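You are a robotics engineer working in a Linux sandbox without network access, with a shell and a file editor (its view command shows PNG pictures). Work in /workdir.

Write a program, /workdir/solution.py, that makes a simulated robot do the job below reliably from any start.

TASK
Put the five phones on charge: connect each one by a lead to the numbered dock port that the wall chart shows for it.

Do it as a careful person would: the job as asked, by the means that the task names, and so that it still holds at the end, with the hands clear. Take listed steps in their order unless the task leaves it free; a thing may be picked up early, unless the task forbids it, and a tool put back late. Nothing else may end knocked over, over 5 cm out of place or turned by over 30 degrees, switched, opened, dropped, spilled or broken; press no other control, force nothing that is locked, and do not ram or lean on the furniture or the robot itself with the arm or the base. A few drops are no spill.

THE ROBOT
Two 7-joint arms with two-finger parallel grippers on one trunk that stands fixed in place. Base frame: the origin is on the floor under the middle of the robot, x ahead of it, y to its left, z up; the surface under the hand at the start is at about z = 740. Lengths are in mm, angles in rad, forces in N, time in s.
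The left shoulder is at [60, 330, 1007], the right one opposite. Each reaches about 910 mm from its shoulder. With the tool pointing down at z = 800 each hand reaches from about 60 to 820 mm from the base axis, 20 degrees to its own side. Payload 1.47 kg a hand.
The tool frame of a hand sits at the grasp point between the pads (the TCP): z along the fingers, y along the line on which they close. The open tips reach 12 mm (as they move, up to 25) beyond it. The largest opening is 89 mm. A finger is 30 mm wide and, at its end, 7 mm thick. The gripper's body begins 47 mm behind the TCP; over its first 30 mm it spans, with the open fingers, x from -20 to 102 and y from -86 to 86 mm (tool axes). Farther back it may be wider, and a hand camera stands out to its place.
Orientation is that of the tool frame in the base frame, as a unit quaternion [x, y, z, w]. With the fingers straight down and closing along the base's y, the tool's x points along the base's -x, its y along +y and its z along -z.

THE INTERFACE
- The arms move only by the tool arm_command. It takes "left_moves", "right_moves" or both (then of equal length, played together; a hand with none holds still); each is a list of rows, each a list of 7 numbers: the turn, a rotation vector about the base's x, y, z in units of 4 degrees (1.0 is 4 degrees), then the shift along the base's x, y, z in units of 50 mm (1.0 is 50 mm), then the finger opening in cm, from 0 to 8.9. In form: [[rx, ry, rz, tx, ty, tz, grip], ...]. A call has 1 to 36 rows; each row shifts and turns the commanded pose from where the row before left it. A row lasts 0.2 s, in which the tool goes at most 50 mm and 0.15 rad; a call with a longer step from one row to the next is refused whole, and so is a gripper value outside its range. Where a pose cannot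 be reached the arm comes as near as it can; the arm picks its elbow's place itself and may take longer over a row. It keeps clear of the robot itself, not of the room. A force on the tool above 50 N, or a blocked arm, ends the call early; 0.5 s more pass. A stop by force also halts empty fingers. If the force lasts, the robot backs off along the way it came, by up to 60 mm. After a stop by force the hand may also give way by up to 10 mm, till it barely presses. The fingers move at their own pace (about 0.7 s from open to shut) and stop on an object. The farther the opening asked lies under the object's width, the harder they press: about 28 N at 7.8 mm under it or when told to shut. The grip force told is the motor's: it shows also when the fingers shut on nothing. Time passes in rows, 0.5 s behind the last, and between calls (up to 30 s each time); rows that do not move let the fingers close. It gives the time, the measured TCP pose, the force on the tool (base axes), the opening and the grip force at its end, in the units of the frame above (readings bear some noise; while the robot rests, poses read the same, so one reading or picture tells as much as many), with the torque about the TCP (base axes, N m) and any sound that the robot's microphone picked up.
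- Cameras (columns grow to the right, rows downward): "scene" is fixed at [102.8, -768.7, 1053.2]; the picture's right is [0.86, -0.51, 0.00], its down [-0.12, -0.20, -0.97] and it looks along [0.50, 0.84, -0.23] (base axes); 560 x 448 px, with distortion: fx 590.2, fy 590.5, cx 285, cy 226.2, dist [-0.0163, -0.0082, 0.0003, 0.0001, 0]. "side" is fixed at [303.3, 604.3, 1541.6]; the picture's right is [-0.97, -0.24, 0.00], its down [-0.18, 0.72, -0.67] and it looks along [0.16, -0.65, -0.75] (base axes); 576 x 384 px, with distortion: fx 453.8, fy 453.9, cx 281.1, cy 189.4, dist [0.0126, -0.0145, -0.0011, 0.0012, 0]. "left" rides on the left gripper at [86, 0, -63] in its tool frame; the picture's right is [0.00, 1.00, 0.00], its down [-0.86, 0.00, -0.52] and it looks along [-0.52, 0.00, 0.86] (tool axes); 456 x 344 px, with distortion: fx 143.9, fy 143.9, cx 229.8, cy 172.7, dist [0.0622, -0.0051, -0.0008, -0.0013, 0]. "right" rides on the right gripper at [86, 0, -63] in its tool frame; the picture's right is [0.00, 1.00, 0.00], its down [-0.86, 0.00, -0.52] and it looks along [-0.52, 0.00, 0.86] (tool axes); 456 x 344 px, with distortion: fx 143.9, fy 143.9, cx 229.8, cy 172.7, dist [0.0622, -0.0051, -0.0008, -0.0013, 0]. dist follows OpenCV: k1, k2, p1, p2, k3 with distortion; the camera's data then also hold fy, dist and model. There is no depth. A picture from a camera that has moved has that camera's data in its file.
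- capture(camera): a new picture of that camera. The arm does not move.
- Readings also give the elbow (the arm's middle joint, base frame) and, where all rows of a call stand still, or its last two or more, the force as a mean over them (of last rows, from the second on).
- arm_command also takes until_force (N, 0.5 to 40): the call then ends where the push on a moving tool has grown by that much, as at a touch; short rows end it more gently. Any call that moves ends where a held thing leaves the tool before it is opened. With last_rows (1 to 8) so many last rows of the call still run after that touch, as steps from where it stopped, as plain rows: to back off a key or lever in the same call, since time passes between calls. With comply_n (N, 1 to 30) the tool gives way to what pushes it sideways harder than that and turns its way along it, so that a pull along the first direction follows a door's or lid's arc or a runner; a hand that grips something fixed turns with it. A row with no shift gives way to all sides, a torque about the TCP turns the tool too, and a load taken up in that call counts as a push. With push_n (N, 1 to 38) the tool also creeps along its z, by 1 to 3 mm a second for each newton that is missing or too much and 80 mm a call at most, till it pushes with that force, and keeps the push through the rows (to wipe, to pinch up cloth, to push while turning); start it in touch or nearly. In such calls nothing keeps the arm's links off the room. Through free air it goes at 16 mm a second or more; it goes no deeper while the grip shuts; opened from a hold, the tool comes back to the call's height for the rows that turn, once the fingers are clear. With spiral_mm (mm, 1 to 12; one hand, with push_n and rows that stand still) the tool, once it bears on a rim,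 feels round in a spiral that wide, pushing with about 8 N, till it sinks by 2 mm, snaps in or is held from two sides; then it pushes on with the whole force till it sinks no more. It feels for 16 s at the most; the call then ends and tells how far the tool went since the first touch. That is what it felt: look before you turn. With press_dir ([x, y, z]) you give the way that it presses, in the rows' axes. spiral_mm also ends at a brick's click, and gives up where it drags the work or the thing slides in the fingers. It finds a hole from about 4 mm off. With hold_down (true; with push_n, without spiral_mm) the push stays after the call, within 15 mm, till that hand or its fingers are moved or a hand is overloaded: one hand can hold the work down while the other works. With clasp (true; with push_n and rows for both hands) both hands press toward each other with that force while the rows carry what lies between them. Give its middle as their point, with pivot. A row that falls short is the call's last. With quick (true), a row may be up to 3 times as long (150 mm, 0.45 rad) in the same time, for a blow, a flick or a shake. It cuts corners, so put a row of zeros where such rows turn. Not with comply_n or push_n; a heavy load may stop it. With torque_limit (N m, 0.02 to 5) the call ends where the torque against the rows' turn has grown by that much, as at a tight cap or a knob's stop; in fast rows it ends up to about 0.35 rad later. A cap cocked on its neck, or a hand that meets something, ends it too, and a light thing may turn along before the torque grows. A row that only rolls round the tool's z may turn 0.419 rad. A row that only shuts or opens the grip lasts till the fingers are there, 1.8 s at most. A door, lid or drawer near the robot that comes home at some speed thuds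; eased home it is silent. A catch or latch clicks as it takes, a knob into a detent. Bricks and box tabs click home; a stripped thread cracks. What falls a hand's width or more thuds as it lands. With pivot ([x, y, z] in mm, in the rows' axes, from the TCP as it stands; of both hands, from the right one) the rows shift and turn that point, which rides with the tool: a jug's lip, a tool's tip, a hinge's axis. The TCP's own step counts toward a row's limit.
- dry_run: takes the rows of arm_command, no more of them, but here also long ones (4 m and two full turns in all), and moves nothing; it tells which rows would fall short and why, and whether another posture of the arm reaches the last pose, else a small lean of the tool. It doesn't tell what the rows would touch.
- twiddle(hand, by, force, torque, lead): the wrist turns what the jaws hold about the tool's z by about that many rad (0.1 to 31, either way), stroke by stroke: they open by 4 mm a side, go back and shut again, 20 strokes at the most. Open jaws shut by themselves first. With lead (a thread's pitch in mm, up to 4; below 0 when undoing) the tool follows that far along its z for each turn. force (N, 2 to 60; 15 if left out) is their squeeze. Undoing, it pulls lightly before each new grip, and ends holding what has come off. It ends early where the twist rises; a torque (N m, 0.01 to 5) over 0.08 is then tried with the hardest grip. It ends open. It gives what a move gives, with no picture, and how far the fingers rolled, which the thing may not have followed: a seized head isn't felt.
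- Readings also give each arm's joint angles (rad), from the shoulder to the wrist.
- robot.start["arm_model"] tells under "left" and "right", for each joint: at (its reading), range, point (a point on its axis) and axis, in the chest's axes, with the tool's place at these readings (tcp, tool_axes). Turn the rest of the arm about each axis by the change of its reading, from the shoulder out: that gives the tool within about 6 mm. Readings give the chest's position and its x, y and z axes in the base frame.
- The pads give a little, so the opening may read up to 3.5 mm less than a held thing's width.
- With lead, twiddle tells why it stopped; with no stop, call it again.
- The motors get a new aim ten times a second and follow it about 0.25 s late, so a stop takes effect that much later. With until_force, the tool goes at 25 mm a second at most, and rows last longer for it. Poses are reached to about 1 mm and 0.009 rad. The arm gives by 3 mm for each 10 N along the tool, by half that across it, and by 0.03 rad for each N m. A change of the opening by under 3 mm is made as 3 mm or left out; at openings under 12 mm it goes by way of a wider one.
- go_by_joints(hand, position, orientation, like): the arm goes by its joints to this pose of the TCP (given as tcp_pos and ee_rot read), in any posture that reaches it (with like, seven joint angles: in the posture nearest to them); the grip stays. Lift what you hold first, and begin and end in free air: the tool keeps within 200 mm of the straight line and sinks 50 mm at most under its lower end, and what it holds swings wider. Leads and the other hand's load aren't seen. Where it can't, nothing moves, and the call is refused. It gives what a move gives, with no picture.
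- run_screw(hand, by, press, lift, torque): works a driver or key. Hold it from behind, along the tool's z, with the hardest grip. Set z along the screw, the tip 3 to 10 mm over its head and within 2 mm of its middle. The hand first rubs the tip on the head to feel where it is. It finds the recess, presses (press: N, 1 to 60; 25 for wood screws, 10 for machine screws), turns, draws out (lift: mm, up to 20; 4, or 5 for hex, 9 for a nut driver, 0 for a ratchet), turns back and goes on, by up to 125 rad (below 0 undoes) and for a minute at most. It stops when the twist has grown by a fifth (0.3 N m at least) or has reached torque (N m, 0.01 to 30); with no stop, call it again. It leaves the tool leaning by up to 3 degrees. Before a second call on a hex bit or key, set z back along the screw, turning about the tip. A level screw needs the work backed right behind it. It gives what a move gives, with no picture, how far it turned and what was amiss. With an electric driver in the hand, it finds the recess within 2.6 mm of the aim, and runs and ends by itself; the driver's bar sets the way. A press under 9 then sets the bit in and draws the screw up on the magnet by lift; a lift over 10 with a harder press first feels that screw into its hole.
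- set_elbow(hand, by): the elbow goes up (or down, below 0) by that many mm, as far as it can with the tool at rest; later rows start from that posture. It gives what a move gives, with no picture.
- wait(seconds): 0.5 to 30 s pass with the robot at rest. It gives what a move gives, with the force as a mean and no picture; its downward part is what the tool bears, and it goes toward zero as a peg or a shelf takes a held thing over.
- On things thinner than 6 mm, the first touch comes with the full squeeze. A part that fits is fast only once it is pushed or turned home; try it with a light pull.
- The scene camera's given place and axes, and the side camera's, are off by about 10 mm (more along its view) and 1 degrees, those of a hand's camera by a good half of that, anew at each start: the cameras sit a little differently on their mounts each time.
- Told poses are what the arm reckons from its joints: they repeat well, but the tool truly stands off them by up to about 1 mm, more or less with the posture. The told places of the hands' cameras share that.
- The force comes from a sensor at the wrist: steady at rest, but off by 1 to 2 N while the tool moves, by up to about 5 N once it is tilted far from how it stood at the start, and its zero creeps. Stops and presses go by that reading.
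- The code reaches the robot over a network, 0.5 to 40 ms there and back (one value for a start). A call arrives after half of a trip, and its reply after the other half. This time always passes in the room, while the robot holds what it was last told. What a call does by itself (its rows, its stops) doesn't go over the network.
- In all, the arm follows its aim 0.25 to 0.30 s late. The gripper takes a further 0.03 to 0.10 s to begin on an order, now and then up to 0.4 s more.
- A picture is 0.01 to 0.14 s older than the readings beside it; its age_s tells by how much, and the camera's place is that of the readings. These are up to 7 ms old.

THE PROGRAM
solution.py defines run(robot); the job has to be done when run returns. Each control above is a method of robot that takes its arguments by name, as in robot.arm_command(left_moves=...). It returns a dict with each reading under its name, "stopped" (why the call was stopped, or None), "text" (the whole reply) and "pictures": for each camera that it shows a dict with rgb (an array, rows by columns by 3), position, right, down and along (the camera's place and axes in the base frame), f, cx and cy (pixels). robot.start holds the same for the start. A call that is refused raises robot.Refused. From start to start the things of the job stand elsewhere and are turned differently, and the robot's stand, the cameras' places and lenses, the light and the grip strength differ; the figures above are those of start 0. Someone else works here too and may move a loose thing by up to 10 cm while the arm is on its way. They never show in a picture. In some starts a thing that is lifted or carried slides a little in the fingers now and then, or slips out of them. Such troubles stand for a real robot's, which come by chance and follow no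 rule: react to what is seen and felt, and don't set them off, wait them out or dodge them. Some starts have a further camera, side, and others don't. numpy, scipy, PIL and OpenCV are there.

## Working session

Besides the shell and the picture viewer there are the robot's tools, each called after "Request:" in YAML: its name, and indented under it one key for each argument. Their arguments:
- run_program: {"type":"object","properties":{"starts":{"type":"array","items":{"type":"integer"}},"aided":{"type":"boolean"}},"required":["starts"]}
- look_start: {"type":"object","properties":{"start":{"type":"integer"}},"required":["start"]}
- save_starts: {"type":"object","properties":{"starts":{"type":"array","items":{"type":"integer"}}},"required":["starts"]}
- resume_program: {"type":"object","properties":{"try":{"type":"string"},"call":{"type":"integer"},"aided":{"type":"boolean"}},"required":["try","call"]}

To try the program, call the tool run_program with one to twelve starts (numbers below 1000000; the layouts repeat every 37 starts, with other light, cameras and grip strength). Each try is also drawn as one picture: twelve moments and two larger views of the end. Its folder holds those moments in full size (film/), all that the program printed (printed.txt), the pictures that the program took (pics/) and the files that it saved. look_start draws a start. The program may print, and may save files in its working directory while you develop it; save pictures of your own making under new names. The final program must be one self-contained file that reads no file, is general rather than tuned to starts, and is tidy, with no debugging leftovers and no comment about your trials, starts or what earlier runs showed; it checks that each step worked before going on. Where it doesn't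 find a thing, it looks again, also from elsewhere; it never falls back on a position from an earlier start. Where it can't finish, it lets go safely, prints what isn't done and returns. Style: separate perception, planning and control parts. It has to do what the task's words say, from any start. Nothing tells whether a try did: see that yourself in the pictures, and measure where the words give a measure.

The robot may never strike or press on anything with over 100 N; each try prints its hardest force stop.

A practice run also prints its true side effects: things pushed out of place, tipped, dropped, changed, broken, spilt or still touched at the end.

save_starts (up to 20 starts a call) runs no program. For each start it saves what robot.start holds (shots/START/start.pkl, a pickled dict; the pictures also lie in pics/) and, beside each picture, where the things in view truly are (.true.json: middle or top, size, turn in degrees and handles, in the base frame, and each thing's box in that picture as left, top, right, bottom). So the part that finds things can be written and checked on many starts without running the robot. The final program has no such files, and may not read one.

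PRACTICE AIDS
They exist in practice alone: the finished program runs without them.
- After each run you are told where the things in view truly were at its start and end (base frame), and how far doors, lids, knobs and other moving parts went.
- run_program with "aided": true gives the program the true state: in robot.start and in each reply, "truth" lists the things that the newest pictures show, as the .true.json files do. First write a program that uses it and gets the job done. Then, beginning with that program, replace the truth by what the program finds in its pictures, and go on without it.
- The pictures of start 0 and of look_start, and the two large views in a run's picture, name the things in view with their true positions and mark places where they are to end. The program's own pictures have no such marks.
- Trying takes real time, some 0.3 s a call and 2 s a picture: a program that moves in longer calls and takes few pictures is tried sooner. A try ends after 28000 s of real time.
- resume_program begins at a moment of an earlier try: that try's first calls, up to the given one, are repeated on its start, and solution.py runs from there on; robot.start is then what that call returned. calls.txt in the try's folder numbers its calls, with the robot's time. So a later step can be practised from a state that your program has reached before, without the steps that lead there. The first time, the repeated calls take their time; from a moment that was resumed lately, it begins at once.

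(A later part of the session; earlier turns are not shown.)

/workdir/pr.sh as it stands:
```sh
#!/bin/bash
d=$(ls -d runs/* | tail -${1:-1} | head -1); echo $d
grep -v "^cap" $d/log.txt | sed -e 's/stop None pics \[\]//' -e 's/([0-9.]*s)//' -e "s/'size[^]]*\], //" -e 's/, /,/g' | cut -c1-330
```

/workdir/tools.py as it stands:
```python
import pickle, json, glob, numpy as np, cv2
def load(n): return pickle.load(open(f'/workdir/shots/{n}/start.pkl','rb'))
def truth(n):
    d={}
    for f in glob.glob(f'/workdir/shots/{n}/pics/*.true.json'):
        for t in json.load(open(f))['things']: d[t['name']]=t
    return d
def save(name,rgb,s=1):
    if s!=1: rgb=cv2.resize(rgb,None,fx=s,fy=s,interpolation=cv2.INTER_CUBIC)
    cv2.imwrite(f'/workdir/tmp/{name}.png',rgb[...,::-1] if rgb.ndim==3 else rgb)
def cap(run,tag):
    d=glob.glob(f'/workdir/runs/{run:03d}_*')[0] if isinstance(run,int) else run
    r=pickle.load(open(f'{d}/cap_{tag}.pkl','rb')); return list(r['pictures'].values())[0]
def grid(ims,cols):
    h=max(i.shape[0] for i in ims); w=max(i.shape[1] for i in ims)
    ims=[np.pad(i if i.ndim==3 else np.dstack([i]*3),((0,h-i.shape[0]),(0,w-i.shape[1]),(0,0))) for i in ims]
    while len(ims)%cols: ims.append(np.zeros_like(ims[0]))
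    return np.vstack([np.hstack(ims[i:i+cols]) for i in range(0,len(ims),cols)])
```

Request:
run_program:
  starts: [0,7]
  aided: true

```text
start 0: the program ran to its end; ended at 349 s after 295 calls; force stops 1, the hardest at 50 N; side effects: none; picture: runs/009_start0/film.png
truly, at the start (base frame, mm): white charging lead middle [311.0, 241.0, 743.0]; wide white plug middle [423.0, 270.0, 744.0], turned -85.0 degrees; slim white plug middle [426.0, 218.0, 744.0], turned -97.0 degrees; black charging lead middle [311.0, 187.0, 743.0]; wide black plug middle [427.0, 170.0, 744.0], turned -106.0 degrees; slim black plug middle [407.0, 120.0, 744.0], turned -110.0 degrees; purple charging lead middle [302.0, 41.0, 742.0]; wide purple plug middle [419.0, 25.0, 744.0], turned -111.0 degrees; slim purple plug middle [399.0, -26.0, 744.0], turned -111.0 degrees; pink charging lead middle [334.0, -109.0, 742.0]; wide pink plug middle [447.0, -76.0, 744.0], turned -87.0 degrees; slim pink plug middle [450.0, -130.0, 744.0], turned -87.0 degrees; grey charging lead middle [267.0, -177.0, 742.0]; wide grey plug middle [383.0, -153.0, 744.0], turned -91.0 degrees; round grey plug middle [385.0, -207.0, 744.0], turned -91.0 degrees; yellow cased phone middle [560.0, -167.0, 789.0], turned -90.0 degrees
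truly, at the end (base frame, mm): white charging lead middle [353.0, 119.0, 759.0]; wide white plug middle [484.0, 93.0, 760.0], turned -90.0 degrees; slim white plug middle [428.0, 201.0, 746.0], turned 119.0 degrees; black charging lead middle [377.0, 115.0, 757.0]; wide black plug middle [484.0, 197.0, 759.0], turned -89.0 degrees; slim black plug middle [488.0, 41.0, 789.0], turned -90.0 degrees; purple charging lead middle [383.0, -103.0, 751.0]; wide purple plug middle [484.0, -114.0, 759.0], turned -93.0 degrees; slim purple plug middle [429.0, 10.0, 744.0], turned -9.0 degrees; pink charging lead middle [335.0, -106.0, 742.0]; wide pink plug middle [449.0, -72.0, 744.0], turned -92.0 degrees; slim pink plug middle [450.0, -130.0, 744.0], turned -87.0 degrees; grey charging lead middle [378.0, -99.0, 757.0]; wide grey plug middle [484.0, -11.0, 760.0], turned -90.0 degrees; round grey plug middle [491.0, -167.0, 789.0], turned -90.0 degrees; screen spray middle [262.0, 317.0, 793.0], turned -90.0 degrees

start 7: the program ran to its end; ended at 325 s after 282 calls; force stops 0; side effects: none; picture: runs/009_start7/film.png
truly, at the start (base frame, mm): white charging lead middle [325.0, 239.0, 742.0]; wide white plug middle [439.0, 267.0, 744.0], turned -89.0 degrees; slim white plug middle [439.0, 213.0, 744.0], turned -89.0 degrees; black charging lead middle [308.0, 100.0, 742.0]; wide black plug middle [411.0, 156.0, 744.0], turned -75.0 degrees; slim black plug middle [425.0, 104.0, 744.0], turned -75.0 degrees; purple charging lead middle [335.0, -2.0, 743.0]; wide purple plug middle [446.0, 23.0, 744.0], turned -84.0 degrees; slim purple plug middle [451.0, -3.0, 744.0], turned -83.0 degrees; pink charging lead middle [333.0, -69.0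, 742.0]; wide pink plug middle [450.0, -67.0, 744.0], turned -96.0 degrees; slim pink plug middle [440.0, -119.0, 744.0], turned -102.0 degrees; grey charging lead middle [324.0, -151.0, 742.0]; wide grey plug middle [436.0, -188.0, 744.0], turned -121.0 degrees; round grey plug middle [411.0, -236.0, 744.0], turned -121.0 degrees; red cased phone middle [582.0, 145.0, 789.0], turned -90.0 degrees
truly, at the end (base frame, mm): white charging lead middle [358.0, 238.0, 755.0]; wide white plug middle [440.0, 268.0, 744.0], turned -97.0 degrees; slim white plug middle [488.0, 249.0, 789.0], turned -90.0 degrees; black charging lead middle [308.0, 100.0, 742.0]; wide black plug middle [411.0, 156.0, 744.0], turned -75.0 degrees; slim black plug middle [425.0, 104.0, 744.0], turned -75.0 degrees; purple charging lead middle [453.0, -23.0, 790.0]; wide purple plug middle [483.0, -114.0, 760.0], turned -94.0 degrees; slim purple plug middle [482.0, 73.0, 746.0], turned 155.0 degrees; pink charging lead middle [365.0, -60.0, 753.0]; wide pink plug middle [461.0, -66.0, 744.0], turned -117.0 degrees; slim pink plug middle [486.0, -65.0, 788.0], turned -84.0 degrees; grey charging lead middle [376.0, -92.0, 759.0]; wide grey plug middle [483.0, -11.0, 760.0], turned -89.0 degrees; round grey plug middle [490.0, -167.0, 789.0], turned -90.0 degrees; screen spray middle [262.0, 317.0, 793.0], turned -90.0 degrees
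```

```bash
cd /workdir; for i in 2 1; do ./pr.sh $i | grep -E "^(runs|JOB|TOUCH|BAD|LOST|PUSH|SEATED|Trace|.*Error)|>>" | sed 's/  */ /g' | cut -c1-150; done
```

```text
runs/009_start0
JOB wide purple plug [419.0,25.0,744.0] -21.0 90 [740.0,749.0] [ 498. -115. 759.]
 >> left hand out of reach,approached as far as the arm can: row 2 (row 2: joint 1,7 at its end (1 is at the shoulder); short by 22.0 mm and 0.035 rad
TOUCH [414.3 26.4 765. ]
PUSH wide purple plug 0 0 True depth 8.5 [-14.1 -0.2 1.3] [8.5 0. 1.6]
SEATED wide purple plug [8.3 0. 1.4] [-0.1 0.7 0. ]
JOB slim purple plug [416.0,-29.0,744.0] 60.0 88 [740.0,749.0] [500. 145. 788.7]
 >> left hand out of reach,approached as far as the arm can: row 9 (row 9: joint 1 at its end (1 is at the shoulder); short by 30.0 mm and 0.122 rad)
 >> left hand out of reach,approached as far as the arm can: row 1 (row 1: joint 1 at its end (1 is at the shoulder); short by 20.0 mm and 0.0 rad)
TOUCH [ 463.8 -135.3 776. ]
BADGRIP
JOB wide black plug [427.0,170.0,744.0] -16.0 90 [740.0,749.0] [498. 197. 759.]
TOUCH [422.3 171.3 764.6]
PUSH wide black plug 0 0 True depth 7.0 [-15.4 2. 2.6] [ 7. -0.9 1.3]
SEATED wide black plug [ 7.9 -1.2 1. ] [ 0.2 0.2 -0.3]
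JOB slim black plug [408.0,120.0,744.0] -12.0 90 [740.0,748.0] [500. 41. 788.7]
TOUCH [403.4 120.3 764.6]
PUSH slim black plug 0 0 True depth 7.2 [-14.5 0.9 0.5] [ 7.2 -0.5 0.6]
SEATED slim black plug [7. 0. 0.4] [-0.1 0.1 -0.1]
JOB wide white plug [423.0,270.0,744.0] 7.0 90 [740.0,749.0] [498. 93. 759.]
TOUCH [417.8 269.1 764.5]
PUSH wide white plug 0 0 True depth 7.9 [-12.5 -0.2 0.6] [ 7.9 -0.5 0.7]
SEATED wide white plug [ 7.7 -0.7 0.6] [0.1 0. 0. ]
JOB slim white plug [428.0,201.0,746.0] 209.0 90 [740.0,753.0] [500. 249. 788.7]
TOUCH [432.4 203. 780.1]
BADGRIP
 >> left hand out of reach,approached as far as the arm can: row 7 (row 7: the arm would meet the other arm; short by 8.0 mm and 0.017 rad)
JOB wide pink plug [447.0,-76.0,744.0] 3.0 90 [740.0,749.0] [ 498. -219. 759.]
 >> stops so far: 1,the hardest at 50 N
 >> stops so far: 1,the hardest at 50 N
 >> stops so far: 1,the hardest at 50 N
 >> stops so far: 1,the hardest at 50 N
TOUCH [439.4 -67.6 773.9]
BADGRIP
 >> stops so far: 1,the hardest at 50 N
JOB slim pink plug [450.0,-130.0,744.0] 3.0 90 [740.0,748.0] [500. -63. 788.7]
 >> stops so far: 1,the hardest at 50 N
TOUCH [ 445.9 -130.2 782.6]
BADGRIP
 >> stops so far: 1,the hardest at 50 N
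JOB wide grey plug [383.0,-153.0,744.0] -1.0 90 [740.0,749.0] [498. -11. 759.]
 >> stops so far: 1,the hardest at 50 N
TOUCH [ 378.8 -152.7 768.6]
PUSH wide grey plug 0 0 True depth 9.0 [-17.4 -0. 1.4] [ 9. -0.3 1. ]
SEATED wide grey plug [10.3 -1.8 5.4] [ 0. -0.1 -0.2]
 >> stops so far: 1,the hardest at 50 N
JOB round grey plug [387.0,-207.0,744.0] -24.0 90 [740.0,749.0] [ 500. -167. 788.7]
 >> stops so far: 1,the hardest at 50 N
TOUCH [ 379.8 -203.3 765. ]
PUSH round grey plug 0 0 True depth 15.4 [-14.1 0.1 1.4] [15.4 -0.1 0.6]
SEATED round grey plug [15. -0.3 2.9] [0.1 0.3 0.1]
 >> stops so far: 1,the hardest at 50 N
runs/009_start7
JOB wide purple plug [446.0,23.0,744.0] 6.0 90 [740.0,749.0] [ 498. -115. 759.]
 >> left hand out of reach,approached as far as the arm can: row 2 (row 2: joint 1,7 at its end (1 is at the shoulder); short by 24.0 mm and 0.035 rad
TOUCH [441.9 23.2 765.5]
PUSH wide purple plug 0 0 True depth 8.8 [-9.1 1. 2.2] [ 8.8 -0.3 0.5]
SEATED wide purple plug [ 8.6 -0.3 0.4] [0.1 0.1 0.2]
JOB slim purple plug [451.0,-7.0,744.0] 32.0 90 [740.0,748.0] [500. 145. 788.7]
 >> left hand out of reach,approached as far as the arm can: row 6 (row 6: joint 1 at its end (1 is at the shoulder); short by 12.0 mm and 0.035 rad)
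 >> left hand out of reach,approached as far as the arm can: row 1 (row 1: joint 1 at its end (1 is at the shoulder); short by 12.0 mm and 0.0 rad)
TOUCH [488.1 -97.4 803. ]
BADGRIP
 >> left hand out of reach,approached as far as the arm can: row 2 (row 2: joint 1 at its end (1 is at the shoulder); short by 20.0 mm and 0.0 rad)
 >> left hand out of reach,approached as far as the arm can: row 1 (row 1: joint 1 at its end (1 is at the shoulder); short by 5.0 mm and 0.0 rad)
JOB wide black plug [411.0,156.0,744.0] 15.0 90 [740.0,749.0] [498. 197. 759.]
 >> left hand out of reach,approached as far as the arm can: row 1 (row 1: joint 1 at its end (1 is at the shoulder); short by 21.0 mm and 0.087 rad)
TOUCH [ 471.6 -102.5 801.4]
BADGRIP
 >> left hand out of reach,approached as far as the arm can: row 2 (row 2: joint 1 at its end (1 is at the shoulder); short by 19.0 mm and 0.0 rad)
JOB slim black plug [425.0,104.0,744.0] 15.0 90 [740.0,748.0] [500. 41. 788.7]
 >> left hand out of reach,approached as far as the arm can: row 1 (row 1: joint 1 at its end (1 is at the shoulder); short by 34.0 mm and 0.087 rad)
TOUCH [ 453.9 -106.8 846.9]
BADGRIP
 >> left hand out of reach,approached as far as the arm can: row 1 (row 1: joint 1 at its end (1 is at the shoulder); short by 5.0 mm and 0.0 rad)
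 >> right hand out of reach,approached as far as the arm can: row 10 (row 10: the arm would meet the other arm; short by 7.0 mm and 0.0 rad)
JOB wide white plug [439.0,267.0,744.0] 1.0 90 [740.0,749.0] [498. 93. 759.]
TOUCH [489.2 -78.9 819.5]
BADGRIP
JOB slim white plug [439.0,213.0,744.0] 1.0 90 [740.0,748.0] [500. 249. 788.7]
TOUCH [434.7 212.9 765.4]
PUSH slim white plug 0 0 True depth 6.9 [-15.1 0.1 0.8] [6.9 0.3 0.7]
SEATED slim white plug [6.4 0.8 1.7] [-0.1 0.2 -0.2]
JOB wide pink plug [450.0,-67.0,744.0] -6.0 90 [740.0,749.0] [ 498. -219. 759.]
TOUCH [441.2 -73.1 773.4]
BADGRIP
JOB slim pink plug [440.0,-119.0,744.0] -12.0 90 [740.0,748.0] [500. -63. 788.7]
TOUCH [ 435.8 -118.5 764.9]
PUSH slim pink plug 0 0 True depth 6.6 [-26.5 -1.5 3.1] [ 6.6 -0.2 0.6]
SEATED slim pink plug [ 6. -0.5 2.6] [0.2 0.2 0.5]
JOB wide grey plug [436.0,-188.0,744.0] -31.0 90 [740.0,749.0] [498. -11. 759.]
TOUCH [ 431.9 -185.4 764.9]
PUSH wide grey plug 0 0 True depth 7.6 [-17.2 0. -0.1] [ 7.6 -0.1 1.2]
SEATED wide grey plug [7.3 0. 1. ] [0. 0.5 0. ]
JOB round grey plug [411.0,-236.0,744.0] -46.0 90 [740.0,749.0] [ 500. -167. 788.7]
TOUCH [ 405.7 -229.9 765. ]
PUSH round grey plug 0 0 True depth 13.5 [-16.4 -0. 0.8] [13.5 -0.2 0.4]
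SEATED round grey plug [12.9 -0.5 2. ] [0.2 0.2 0.2]
```

```bash
cd /workdir; cat >> tools.py <<'E'
def shots(d,pat='*'): return [pickle.load(open(f,'rb')) for f in sorted(glob.glob(f'/workdir/runs/{d}/shot_{pat}.pkl'))]
E
python3 -c "
from tools import *
S=shots('009_start0','*scene_survey')
save('a',grid([s['pic']['rgb'][190:410,10:400] for s in [S[i] for i in (1,3,4,5,7,10)]],2),2.2)
"; grep -A8 -E "^PUSH wide grey|^PUSH slim pink" runs/009_start7/log.txt | cut -c1-140 | grep -B3 -A0 SEATED; grep -B3 -A4 "PUSH wide grey" runs/009_start0/log.txt | cut -c1-150;  grep -B3 -m1 "stops so far" runs/009_start0/log.txt | cut -c1-250
```

```text
PUSH slim pink plug 0 0 True depth 6.6 [-26.5  -1.5   3.1] [ 6.6 -0.2  0.6]
  right t 231.9 aim [488.1 -66.7 815.9] at [482.6 -63.6 813.3] F [-8.34  2.93 -2.41] w 12.5 25.8   1.0 -1.988
  right t 233.2 aim [485.1 -65.5 815.4] at [482.5 -63.5 813.4] F [-4.47  2.09 -1.55] w 12.5 25.5   0.6 -1.977
SEATED slim pink plug [ 6.  -0.5  2.6] [0.2 0.2 0.5]
--
PUSH wide grey plug 0 0 True depth 7.6 [-17.2   0.   -0.1] [ 7.6 -0.1  1.2]
  right t 273.0 aim [483.7 -13.9 784.1] at [478.4 -11.1 781.5] F [-4.93  3.99 -4.94] w 16.1 25.8   0.7 -1.894
  right t 274.1 aim [482.1 -12.5 782.9] at [478.3 -11.  781.4] F [-4.27  1.21 -2.36] w 16.1 25.7   0.5 -1.885
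SEATED wide grey plug [7.3 0.  1. ] [0.  0.5 0. ]
  right t 293.7 aim [484.8 -12.6 787. ] at [475.6 -10.9 784.7] F [-13.88   0.07   2.3 ] w 16.1 27.6   1.1 -2.588
  right t 295.3 aim [487.8 -12.6 787.6] at [475.8 -10.8 784.9] F [-20.05  -2.35   5.53] w 16.1 28.0   1.5 -2.588
  right t 296.9 aim [490.8 -13.5 789.1] at [480.  -11.3 785. ] F [-17.3    0.16   1.08] w 16.1 27.9 snap  1.5 -2.597
PUSH wide grey plug 0 0 True depth 9.0 [-17.4  -0.    1.4] [ 9.  -0.3  1. ]
  right t 298.6 aim [483.5 -13.5 789.4] at [481.9 -13.4 789.3] F [-3.87  0.94  1.8 ] w 0.0 22.1  stopped in row 5 (right hand): the held thing left th
  right t 299.8 aim [480.6 -13.1 789.8] at [481.3 -12.8 789.4] F [-0.08 -0.14  0.05] w 0.0 22.9   0.1 -2.576
SEATED wide grey plug [10.3 -1.8  5.4] [ 0.  -0.1 -0.2]
  right t 301.0 aim [480.6 -13.1 789.8] at [481.3 -12.8 789.4] F [-0.08 -0.17  0.04] w 23.9 0.1   0.1 -2.576
  right t 225.9 aim [ 400. -160.  900.] at [442.2 186.9 873.1] F [ 2.9 -7.8 -7.8] w 87.6 0.1  stopped in row 3 (left hand): the force on the tool passed its limit at 50 N (the readings 152.7 0.258
JOB wide pink plug [447.0, -76.0, 744.0] 3.0 90 [740.0, 749.0] [ 498. -219.  759.]
  left t 228.5 aim [ 330.  420. 1000.] at [ 311.3  461.9 1003.4] F [0.1 0.2 0.7] w 88.8 0.1   4.9 -2.532
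   >> stops so far: 1, the hardest at 50 N
```

View /workdir/tmp/a.png

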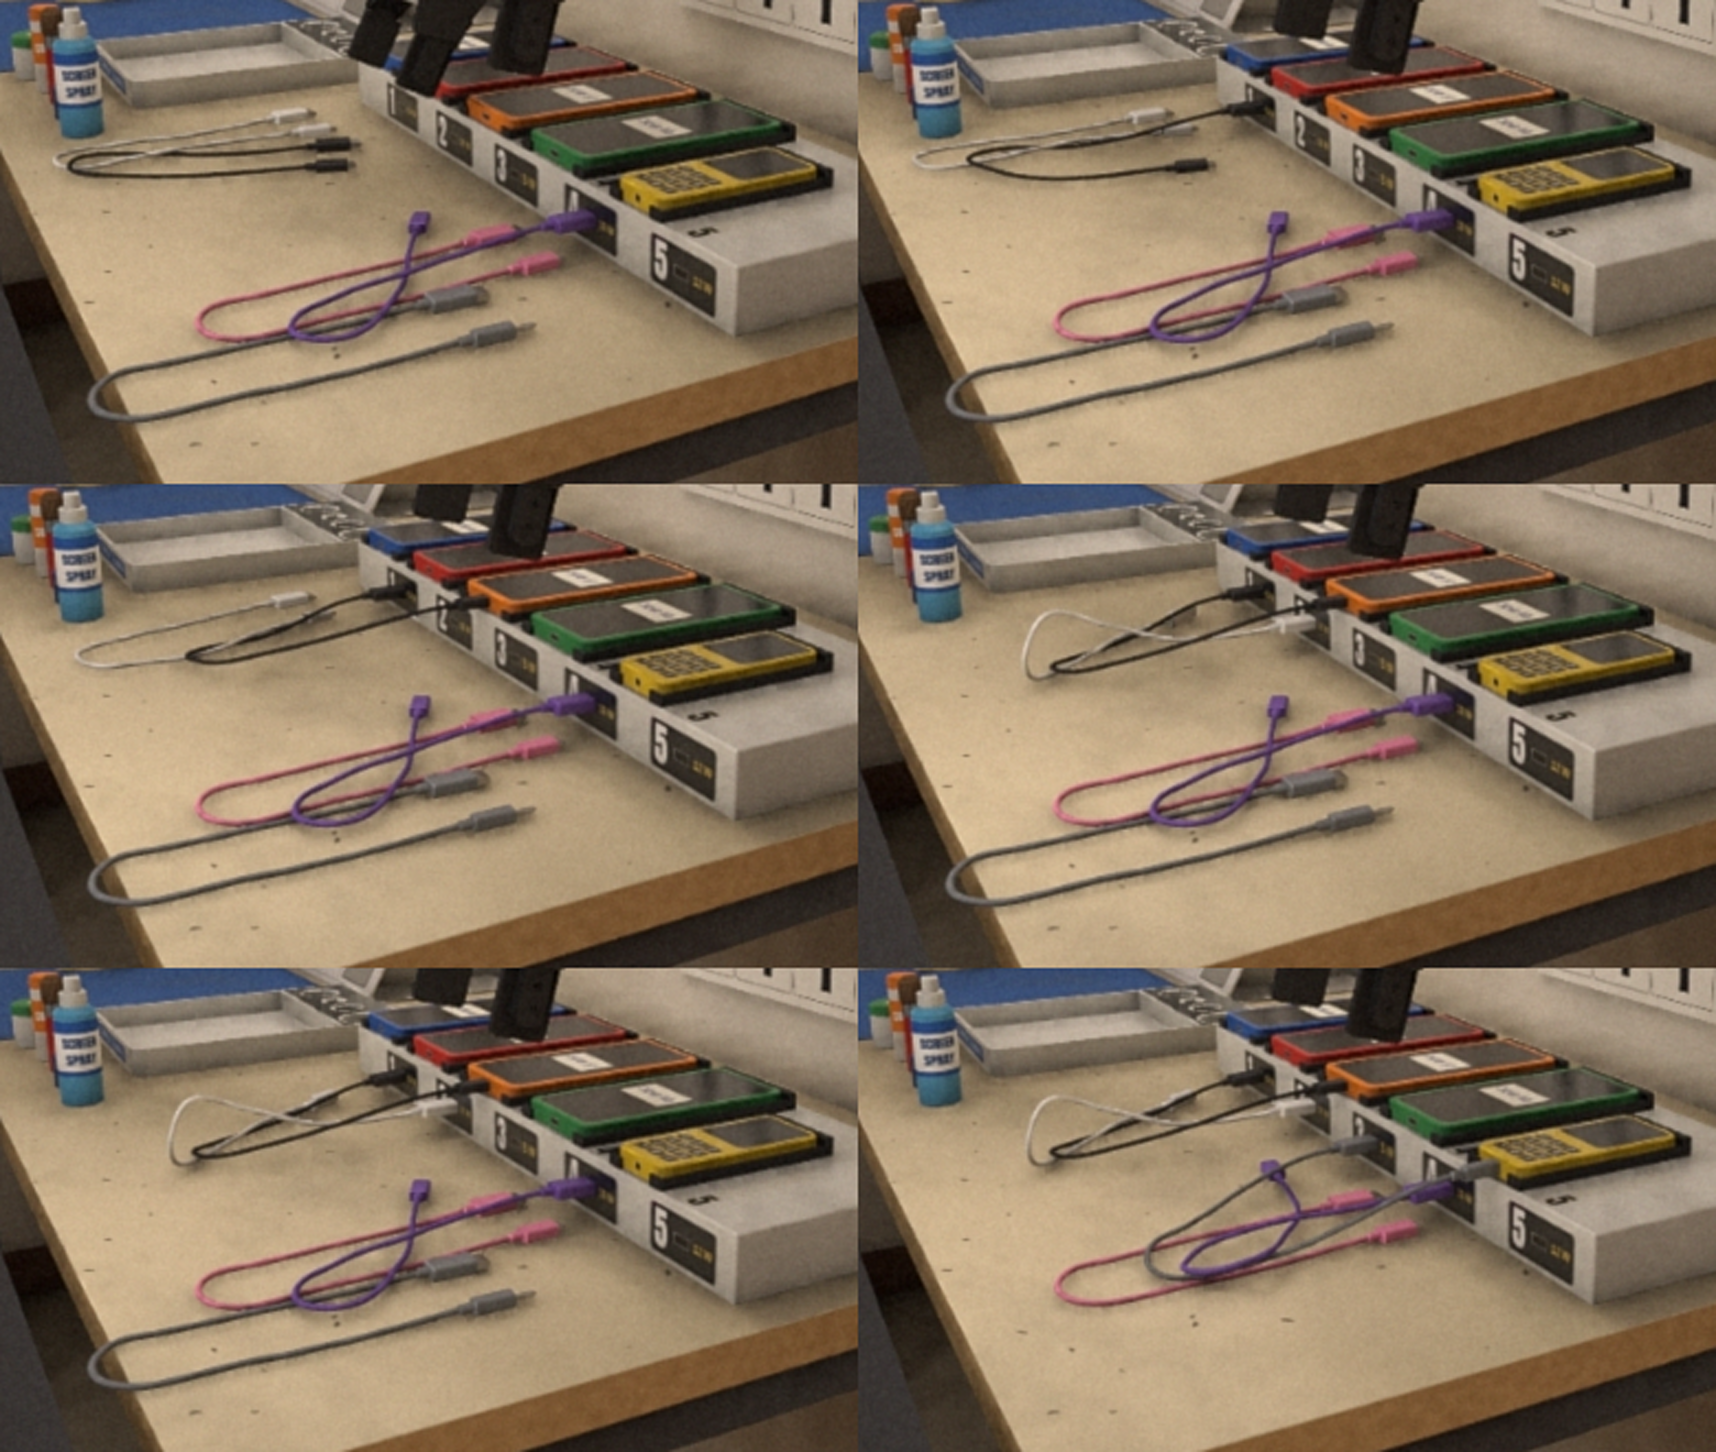

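```bash
cd /workdir; ls; ls runs dev tmp | head -80; cat dev/aided1.py
```

```text
__pycache__
cam.py
dev
explib.py
fit1.py
pics
pr.sh
runs
shots
solution.py
start0
tmp
tools.py
dev:
__pycache__
aided1.py

runs:
003_start0
004_start0
005_start0
006_start0
007_start0
008_start0
009_start0
009_start7

tmp:
a.png
b.png
m0.npy
m0.png
m1.png
m2.png
m3.png
s0_left.png
s0_right.png
s0_scene.png
s0_side.png
import sys; sys.path.insert(0,'/workdir')
from explib import *
import traceback
sys.stdout=open('log.txt','w',buffering=1)
class Arm:
    def __init__(s,rig,side):
        s.rig=rig; s.side=side; s.grip=89; s.aim,s.aimR=s.pose()
    def read(s,k): return s.rig.last[s.side+'_'+k]
    def pose(s): return np.array(s.read('tcp_pos'),float),Rot.from_quat(s.read('ee_rot')).as_matrix()
    def force(s): return np.array(s.rig.last.get(s.side+'_mean force',s.read('contact_force')),float)
    def rows(s,path,step,turn=.12):
        rows=[]; p0,R0=s.aim,s.aimR
        for p,R in path:
            R=R0 if R is None else R; rv=Rot.from_matrix(R@R0.T).as_rotvec(); d=np.array(p,float)-p0
            n=max(1,int(np.ceil(max(np.linalg.norm(d)/step,np.linalg.norm(rv)/turn))))
            rows+=[list(map(float,[*(np.degrees(rv)/4/n),*(d/50/n),s.grip/10]))]*n; p0,R0=np.array(p,float),R
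        return rows,p0,R0
    def move(s,path,grip=None,step=40,still=0,free=True,**k):
        if grip is not None: s.grip=grip
        rows,p,R=s.rows(path,step); rows+=[[0]*6+[s.grip/10]]*still
        for i in range(0,len(rows),36):
            r=s.rig.last=s.rig.robot.arm_command(**{s.side+'_moves':rows[i:i+36]},**k)
            if r['stopped']: break
        mp,mR=s.pose()
        if r['stopped']: s.aim,s.aimR=mp,mR
        else:
            s.aim,s.aimR=p,R
            if free and np.linalg.norm(mp-p)<2: s.aim=p+.25*(mp-p)
        print(' ',s.side,'t',r['time_s'],'aim',p.round(1),'at',mp,'F',s.force(),'w',s.read('width'),s.read('grasp_force'),r.get('heard',''),(r['stopped'] or '')[:90],np.round(np.degrees(Rot.from_matrix(mR@R.T).magnitude()),1), s.read('joint angles')[6])
        if np.linalg.norm(mp-p)>3 and free and not r['stopped']: extra(r)
        return r
    def by(s,d,**k): return s.move([(s.aim+d,None)],**k)
class Rig:
    def __init__(s,robot):
        s.robot=robot; s.last=robot.start; s.arms={h:Arm(s,h) for h in ('left','right')}; s.n=0; s.truth={}
    def snap(s,c,tag):
        r=s.robot.capture(camera=c); s.n+=1
        for t in r.get('truth',[]): s.truth[t['name']]=t
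        pickle.dump(dict(pic=r['pictures'][c],truth=r.get('truth'),state={k:v for k,v in s.last.items() if k not in('pictures','text','truth')},cam=c,tag=tag),open(f'shot_{s.n:03d}_{c}_{tag}.pkl','wb'))
        return r
REF={'yellow cased phone':(560,-167),'red cased phone':(582,145),'blue cased phone':(582,249),'screen spray':(262,317),'green cased phone':(582,-63),'orange cased phone':(582,41)}
KIND={'wide':(16,4.5,5,22),'slim':(12,4,4.5,19),'round':(9,4.5,8,23)}
def run(robot):
    try: main(robot)
    except Exception: traceback.print_exc(file=sys.stdout)
def main(robot):
    g=Rig(robot); L,Rt=g.arms['left'],g.arms['right']
    t=[t for t in robot.start['truth'] if t['name'] in REF][0]; off=np.r_[np.array(t['centre'][:2])-REF[t['name']],0]; print('OFF',off)
    park={'left':np.array([400,240,900.])+off,'right':np.array([400,-160,900.])+off}
    for a in (Rt,L):
        a.move([(np.r_[park[a.side][:2],a.aim[2]],None),(park[a.side],ori(0,-15))])
    for a,sg in ((L,1),(Rt,-1)):
        y=park[a.side][1]
        for i,(dx,dy,z,yaw,tilt) in enumerate([(50,-40*sg,830,0,0),(60,-40*sg,850,0,30),(50,-20*sg,830,35*sg,10),(30,-80*sg,830,-25*sg,10),(70,-20*sg,850,0,-25)]):
            a.move([(park[a.side]+[dx,dy,z-900],ori(yaw,tilt))],grip=89 if i%2==0 else 30,still=2); g.snap(a.side,f'cal{i}')
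        a.move([(park[a.side],ori(0,-15))],grip=89)
    def survey():
        for a in (L,Rt): a.move([(np.r_[a.aim[:2],900],None),(park[a.side],ori(0,-15))],grip=89,still=1); g.snap(a.side,'survey')
        g.snap('scene','survey')
    phones={'blue':249,'red':145,'orange':41,'green':-63,'yellow':-167}; port={'blue':2,'red':4,'orange':1,'green':5,'yellow':3}
    pairs=[('purple','red'),('black','orange'),('white','blue'),('pink','green'),('grey','yellow')]
    W=[(f'wide {l} plug',np.array([498,301-104*port[p],759.])+off) for l,p in pairs]
    S=[(f'{"round" if l=="grey" else "slim"} {l} plug',np.array([500,phones[p],788.7])+off) for l,p in pairs]
    jobs=[j for ws in zip(W,S) for j in ws] if MODE==0 else W+S
    for name,sock in jobs:
        survey(); t=g.truth[name]; print('JOB',name,t['centre'],t['yaw']+90,t['tilt'],t['foot_top_z'],sock)
        w,hz,back,tip=KIND[name.split()[0]]; yaw=(t['yaw']+90+180)%360-180
        u=np.array([np.cos(np.radians(yaw)),np.sin(np.radians(yaw)),0]); p=np.array(t['centre'])-back*u
        side='left' if (p[1]+sock[1])/2+2*yaw>0 else 'right'; a=g.arms[side]; o=g.arms['right' if side=='left' else 'left']; sg=1 if side=='left' else -1
        o.move([(np.array([330,-sg*420,1000]),ori())])
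        a.move([(np.r_[p[:2],880],ori(yaw)),(np.r_[p[:2]+20*u[:2],835],None)],grip=w+8 if w>9 else 18,still=1); g.snap(side,'hover')
        t=g.truth[name]; yaw=(t['yaw']+90+180)%360-180; u=np.array([np.cos(np.radians(yaw)),np.sin(np.radians(yaw)),0]); p=np.array(t['centre'])-back*u
        a.move([(np.r_[p[:2],830],ori(yaw))]); r=a.move([(np.r_[p[:2],780],ori(yaw))],step=5,until_force=4,still=1); g.snap(side,'low')
        r=a.move([(np.r_[p[:2],762],None)],step=1.2,until_force=2.5); zt=a.pose()[0][2]; print('TOUCH',a.pose()[0])
        a.by([0,0,.7]); a.by([0,0,0],grip=0,still=1); z0=a.pose()[0][2]; g.snap(side,'grip'); print('GRIP',g.truth[name],a.pose()[0])
        if abs(a.read('width')-w)>2.5:
            print('BADGRIP'); a.by([0,0,0],grip=w+10); a.by([0,0,80]); continue
        goal=np.r_[sock[0]-tip-back,sock[1],z0+sock[2]-740-hz]
        a.move([(np.r_[a.aim[:2]-10*u[:2],835],None)],step=20,still=1); g.snap(side,'lift')
        a.move([(np.r_[goal[0]-25,goal[1],835],ori()),(goal-[15,0,0],None),(goal-[3,0,0],None)],step=20,still=1); g.snap(side,'pre'); print('PRE',g.truth[name],a.pose()[0])
        if a.read('width')<3: print('LOST'); a.by([-20,0,80]); continue
        ok=False
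        for dy,dz in [(0,0),(0,1.3),(0,-1.3),(1.3,0),(-1.3,0)]:
            a.move([(goal+[-3,dy,dz],ori())]); f0=a.force(); f=np.zeros(3); start=a.aim.copy()
            for i in range(14):
                r=a.by([5 if i==0 else 3,.35*f[1],.25*f[2]-.03*(i>0)*0],step=1.5,still=2,free=False); f=a.force()-f0
                depth=a.pose()[0][0]-goal[0]
                if r.get('heard') and 'snap' in r['heard']: ok=True; break
                if f[0]<-30 or (f[0]<-14 and depth<1): break
            print('PUSH',name,dy,dz,ok,'depth',round(depth,1),f.round(1),a.pose()[0]-goal)
            if ok: break
            a.move([(start,None)],step=3)
        if ok:
            for i in range(2):
                f=a.force()-f0; a.by(f*[.45,.35,.25]+[.5,0,0],step=3,still=2,free=False)
            print('SEATED',name,a.pose()[0]-goal,np.degrees(Rot.from_matrix(a.pose()[1]@DOWN.T).as_rotvec()).round(1)); g.snap(side,'seated')
        a.by([0,0,0],grip=w+8 if w>9 else 18,still=1); a.by([-2,0,0]); a.by([0,0,60],step=20); g.snap(side,'after'); print('AFTER',g.truth[name])
    survey()
```

```bash
cd /workdir; cat tools.py cam.py fit1.py explib.py pr.sh
```

```text
import pickle, json, glob, numpy as np, cv2
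def load(n): return pickle.load(open(f'/workdir/shots/{n}/start.pkl','rb'))
def truth(n):
    d={}
    for f in glob.glob(f'/workdir/shots/{n}/pics/*.true.json'):
        for t in json.load(open(f))['things']: d[t['name']]=t
    return d
def save(name,rgb,s=1):
    if s!=1: rgb=cv2.resize(rgb,None,fx=s,fy=s,interpolation=cv2.INTER_CUBIC)
    cv2.imwrite(f'/workdir/tmp/{name}.png',rgb[...,::-1] if rgb.ndim==3 else rgb)
def cap(run,tag):
    d=glob.glob(f'/workdir/runs/{run:03d}_*')[0] if isinstance(run,int) else run
    r=pickle.load(open(f'{d}/cap_{tag}.pkl','rb')); return list(r['pictures'].values())[0]
def grid(ims,cols):
    h=max(i.shape[0] for i in ims); w=max(i.shape[1] for i in ims)
    ims=[np.pad(i if i.ndim==3 else np.dstack([i]*3),((0,h-i.shape[0]),(0,w-i.shape[1]),(0,0))) for i in ims]
    while len(ims)%cols: ims.append(np.zeros_like(ims[0]))
    return np.vstack([np.hstack(ims[i:i+cols]) for i in range(0,len(ims),cols)])
def shots(d,pat='*'): return [pickle.load(open(f,'rb')) for f in sorted(glob.glob(f'/workdir/runs/{d}/shot_{pat}.pkl'))]
import numpy as np, cv2
from scipy.spatial.transform import Rotation as Rot
class View:
    def __init__(s,p,mount=None):
        s.rgb=p['rgb']; s.f=np.array([p['f'],p['fy']]); s.c=np.array([p['cx'],p['cy']]); s.dist=np.array(p['dist'],float)
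        s.R0=Rot.from_matrix(np.array([p['right'],p['down'],p['along']]).T).as_matrix(); s.p0=np.array(p['position'],float)
        s.set(np.zeros(6) if mount is None else mount)
    def set(s,m):
        s.p=s.p0+s.R0@m[:3]; s.R=s.R0@Rot.from_rotvec(np.radians(m[3:6])).as_matrix(); return s
    def project(s,P):
        q=(np.asarray(P,float)-s.p)@s.R
        z=np.maximum(q[...,2],1e-3); x=q[...,0]/z; y=q[...,1]/z
        k1,k2,p1,p2,k3=s.dist; r2=x*x+y*y; rr=np.minimum(r2,6); g=1+rr*(k1+rr*(k2+rr*k3))
        return np.stack([(x*g+2*p1*x*y+p2*(r2+2*x*x))*s.f[0]+s.c[0],(y*g+p1*(r2+2*y*y)+2*p2*x*y)*s.f[1]+s.c[1]],-1)
    def sample(s,P,img=None,interp=cv2.INTER_CUBIC):
        uv=s.project(P).astype(np.float32)
        return cv2.remap(s.rgb if img is None else img,uv[...,0],uv[...,1],interp)
def plane(o,u,v,nu,nv,res):
    a=(np.arange(nu)+.5)*res; b=(np.arange(nv)+.5)*res
    return np.array(o,float)+a[None,:,None]*np.array(u,float)+b[:,None,None]*np.array(v,float)
from tools import *; from cam import *
from scipy.optimize import least_squares
from scipy.ndimage import map_coordinates, gaussian_filter1d
def label_pts(w,h,pitch=104):
    P=[];N=[]
    for k in range(5):
        y0=(1.5-k)*pitch
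        for a in np.linspace(-.42,.42,12):
            for s in (1,-1): P.append([0,y0+a*w,s*h/2]);N.append([0,0,s])
        for a in np.linspace(-.33,.33,6):
            for s in (1,-1): P.append([0,y0+s*w/2,a*h]);N.append([0,s,0])
    return np.array(P),np.array(N,float)
def find(v,P,N,rng):
    g=cv2.cvtColor(v.rgb,cv2.COLOR_RGB2GRAY).astype(float)
    uv=v.project(P); T=np.cross(N,[1,0,0]); t=v.project(P+T*.5)-uv; t/=np.linalg.norm(t,axis=1)[:,None]
    n=np.c_[-t[:,1],t[:,0]]; n*=np.sign(((v.project(P+N*.5)-uv)*n).sum(1))[:,None]
    s=np.arange(-rng-2,rng+2.01,.25); q=uv[:,None]+s[None,:,None]*n[:,None]
    prof=map_coordinates(g,[q[...,1],q[...,0]],order=3,mode='nearest'); d=gaussian_filter1d(prof,2.,axis=1,order=1)*4
    d[:,:8]=0;d[:,-8:]=0
    i=d.argmax(1).clip(1,len(s)-2); r=np.arange(len(i)); a,b,c=d[r,i-1],d[r,i],d[r,i+1]
    o=s[i]+.25*(a-c)/(2*np.minimum(a-2*b+c,-1e-6))
    ok=(b>15)&(uv[:,0]>5)&(uv[:,0]<450)&(uv[:,1]>5)&(uv[:,1]<300)&(i>8)&(i<len(s)-9)
    return uv+o[:,None]*n,n,ok
if __name__=='__main__':
    V=[View(cap(3,t)) for t in 'abcdegh']
    x=np.r_[np.zeros(6),497,41-3.,756,66,30,104,0]
    def model(x):
        P,N=label_pts(x[9],x[10],x[11]); return P@Rot.from_euler('z',x[12],degrees=True).as_matrix().T+x[6:9],N
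    x[7]=44.5
    for rng in (4,3,2,1.5,1.5):
        P,N=model(x); obs=[find(v.set(x[:6]),P,N,rng) for v in V]
        def res(x,split=False):
            P,N=model(x); r=[((v.set(x[:6]).project(P)-q)*n).sum(1)[ok] for v,(q,n,ok) in zip(V,obs)]
            return r if split else np.concatenate(r)
        s=least_squares(res,x,loss='cauchy',f_scale=.3); x=s.x
        print(np.round(x,2),[(len(r),round(np.median(abs(r)),2)) for r in res(x,1)])
    print(np.sqrt(np.diag(np.linalg.inv(s.jac.T@s.jac))).round(3)*.2)
    np.save('tmp/m0.npy',x[:6])
    ims=[]
    for xx in (x[6],500):
      P=plane([xx,20,805],[0,-1,0],[0,0,-1],1500,350,.2)
      for i in (1,4):
        im=V[i].set(x[:6]).sample(P).copy()
        for y in (-11,-63,-115,-167,-219): cv2.line(im,(int((20-y)*5),0),(int((20-y)*5),350),(0,255,255),1)
        for z in (740,760,780,789): cv2.line(im,(0,int((805-z)*5)),(1500,int((805-z)*5)),(0,255,255),1)
        ims.append(im)
    save('a',np.vstack(ims))
import numpy as np, pickle, time, os
from scipy.spatial.transform import Rotation as Rot
DOWN=np.diag([-1.,1,-1])
def ori(yaw=0,tilt=0,roll=0):
    return Rot.from_euler('z',yaw,degrees=True).as_matrix()@Rot.from_euler('x',roll,degrees=True).as_matrix()@Rot.from_euler('y',-tilt,degrees=True).as_matrix()@DOWN
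class X:
    def __init__(s,robot):
        s.r=robot; s.last=robot.start; s.grip={'left':8.9,'right':8.9}; s.n=0; s.log=[]
    def pose(s,h): return np.array(s.last[h+'_tcp_pos'],float),Rot.from_quat(s.last[h+'_ee_rot']).as_matrix()
    def show(s,h,tag=''):
        l=s.last; print(tag,'t',l['time_s'],l[h+'_tcp_pos'],l[h+'_ee_rot'],'F',l[h+'_contact_force'],'T',l[h+'_wrist_torque'],'w',l[h+'_width'],'g',l[h+'_grasp_force'],'stop',l['stopped'],'pics',list(l.get('pictures',{})))
    def rows(s,h,p,R=None,grip=None,step=40,still=0):
        p0,R0=s.pose(h)
        if grip is not None: s.grip[h]=grip/10
        rv=Rot.from_matrix(R@R0.T).as_rotvec() if R is not None else np.zeros(3)
        d=np.array(p,float)-p0
        n=max(1,int(np.ceil(max(np.linalg.norm(d)/step,np.linalg.norm(rv)/0.12))))
        return [list(map(float,[*(np.degrees(rv)/4/n),*(d/50/n),s.grip[h]]))]*n+[[0]*6+[s.grip[h]]]*still
    def go(s,h,p,R=None,grip=None,step=40,still=0,**k):
        t=time.time()
        s.last=s.r.arm_command(**{h+'_moves':s.rows(h,p,R,grip,step,still)},**k)
        s.show(h,f'go {np.round(p,1)} ({time.time()-t:.1f}s)'); return s.last
    def rel(s,h,d,n=1,grip=None,still=0,rot=(0,0,0),**k):
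        if grip is not None: s.grip[h]=grip/10
        t=time.time()
        rows=[[*map(float,np.array(rot)/4/n),*map(float,np.array(d)/50/n),s.grip[h]]]*n+[[0]*6+[s.grip[h]]]*still
        s.last=s.r.arm_command(**{h+'_moves':rows},**k)
        s.show(h,f'rel {np.round(d,1)} ({time.time()-t:.1f}s)'); return s.last
    def cap(s,c,tag):
        t=time.time()
        r=s.r.capture(camera=c)
        pickle.dump(r,open(f'cap_{tag}.pkl','wb'))
        print('cap',tag,round(time.time()-t,1),list(r['pictures']), r.get('time_s'))
        return r
def T(x,name):
    r=x.r.capture(camera='side'); r2=x.r.capture(camera='scene')
    for t in r['truth']+r2['truth']:
        if t['name']==name: print('TRUTH',t); return t
def extra(r):
    for l in r['text'].split('\n'):
        if not l.startswith(('left_','right_','chest','time_s','right joints','left joints')): print('   >>',l)
def grab(x,h,c,yaw,back,w):
    u=np.array([np.cos(np.radians(yaw)),np.sin(np.radians(yaw)),0]); p=np.array(c)-back*u
    x.go(h,[p[0],p[1],800],ori(yaw),grip=w+16,still=2)
    x.go(h,[p[0],p[1],770],ori(yaw),still=1)
    extra(x.rel(h,[0,0,-8],8,until_force=3))
    x.rel(h,[0,0,1.0],1,still=2)
    x.rel(h,[0,0,0],1,grip=0,still=2)
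#!/bin/bash
d=$(ls -d runs/* | tail -${1:-1} | head -1); echo $d
grep -v "^cap" $d/log.txt | sed -e 's/stop None pics \[\]//' -e 's/([0-9.]*s)//' -e "s/'size[^]]*\], //" -e 's/, /,/g' | cut -c1-330
```

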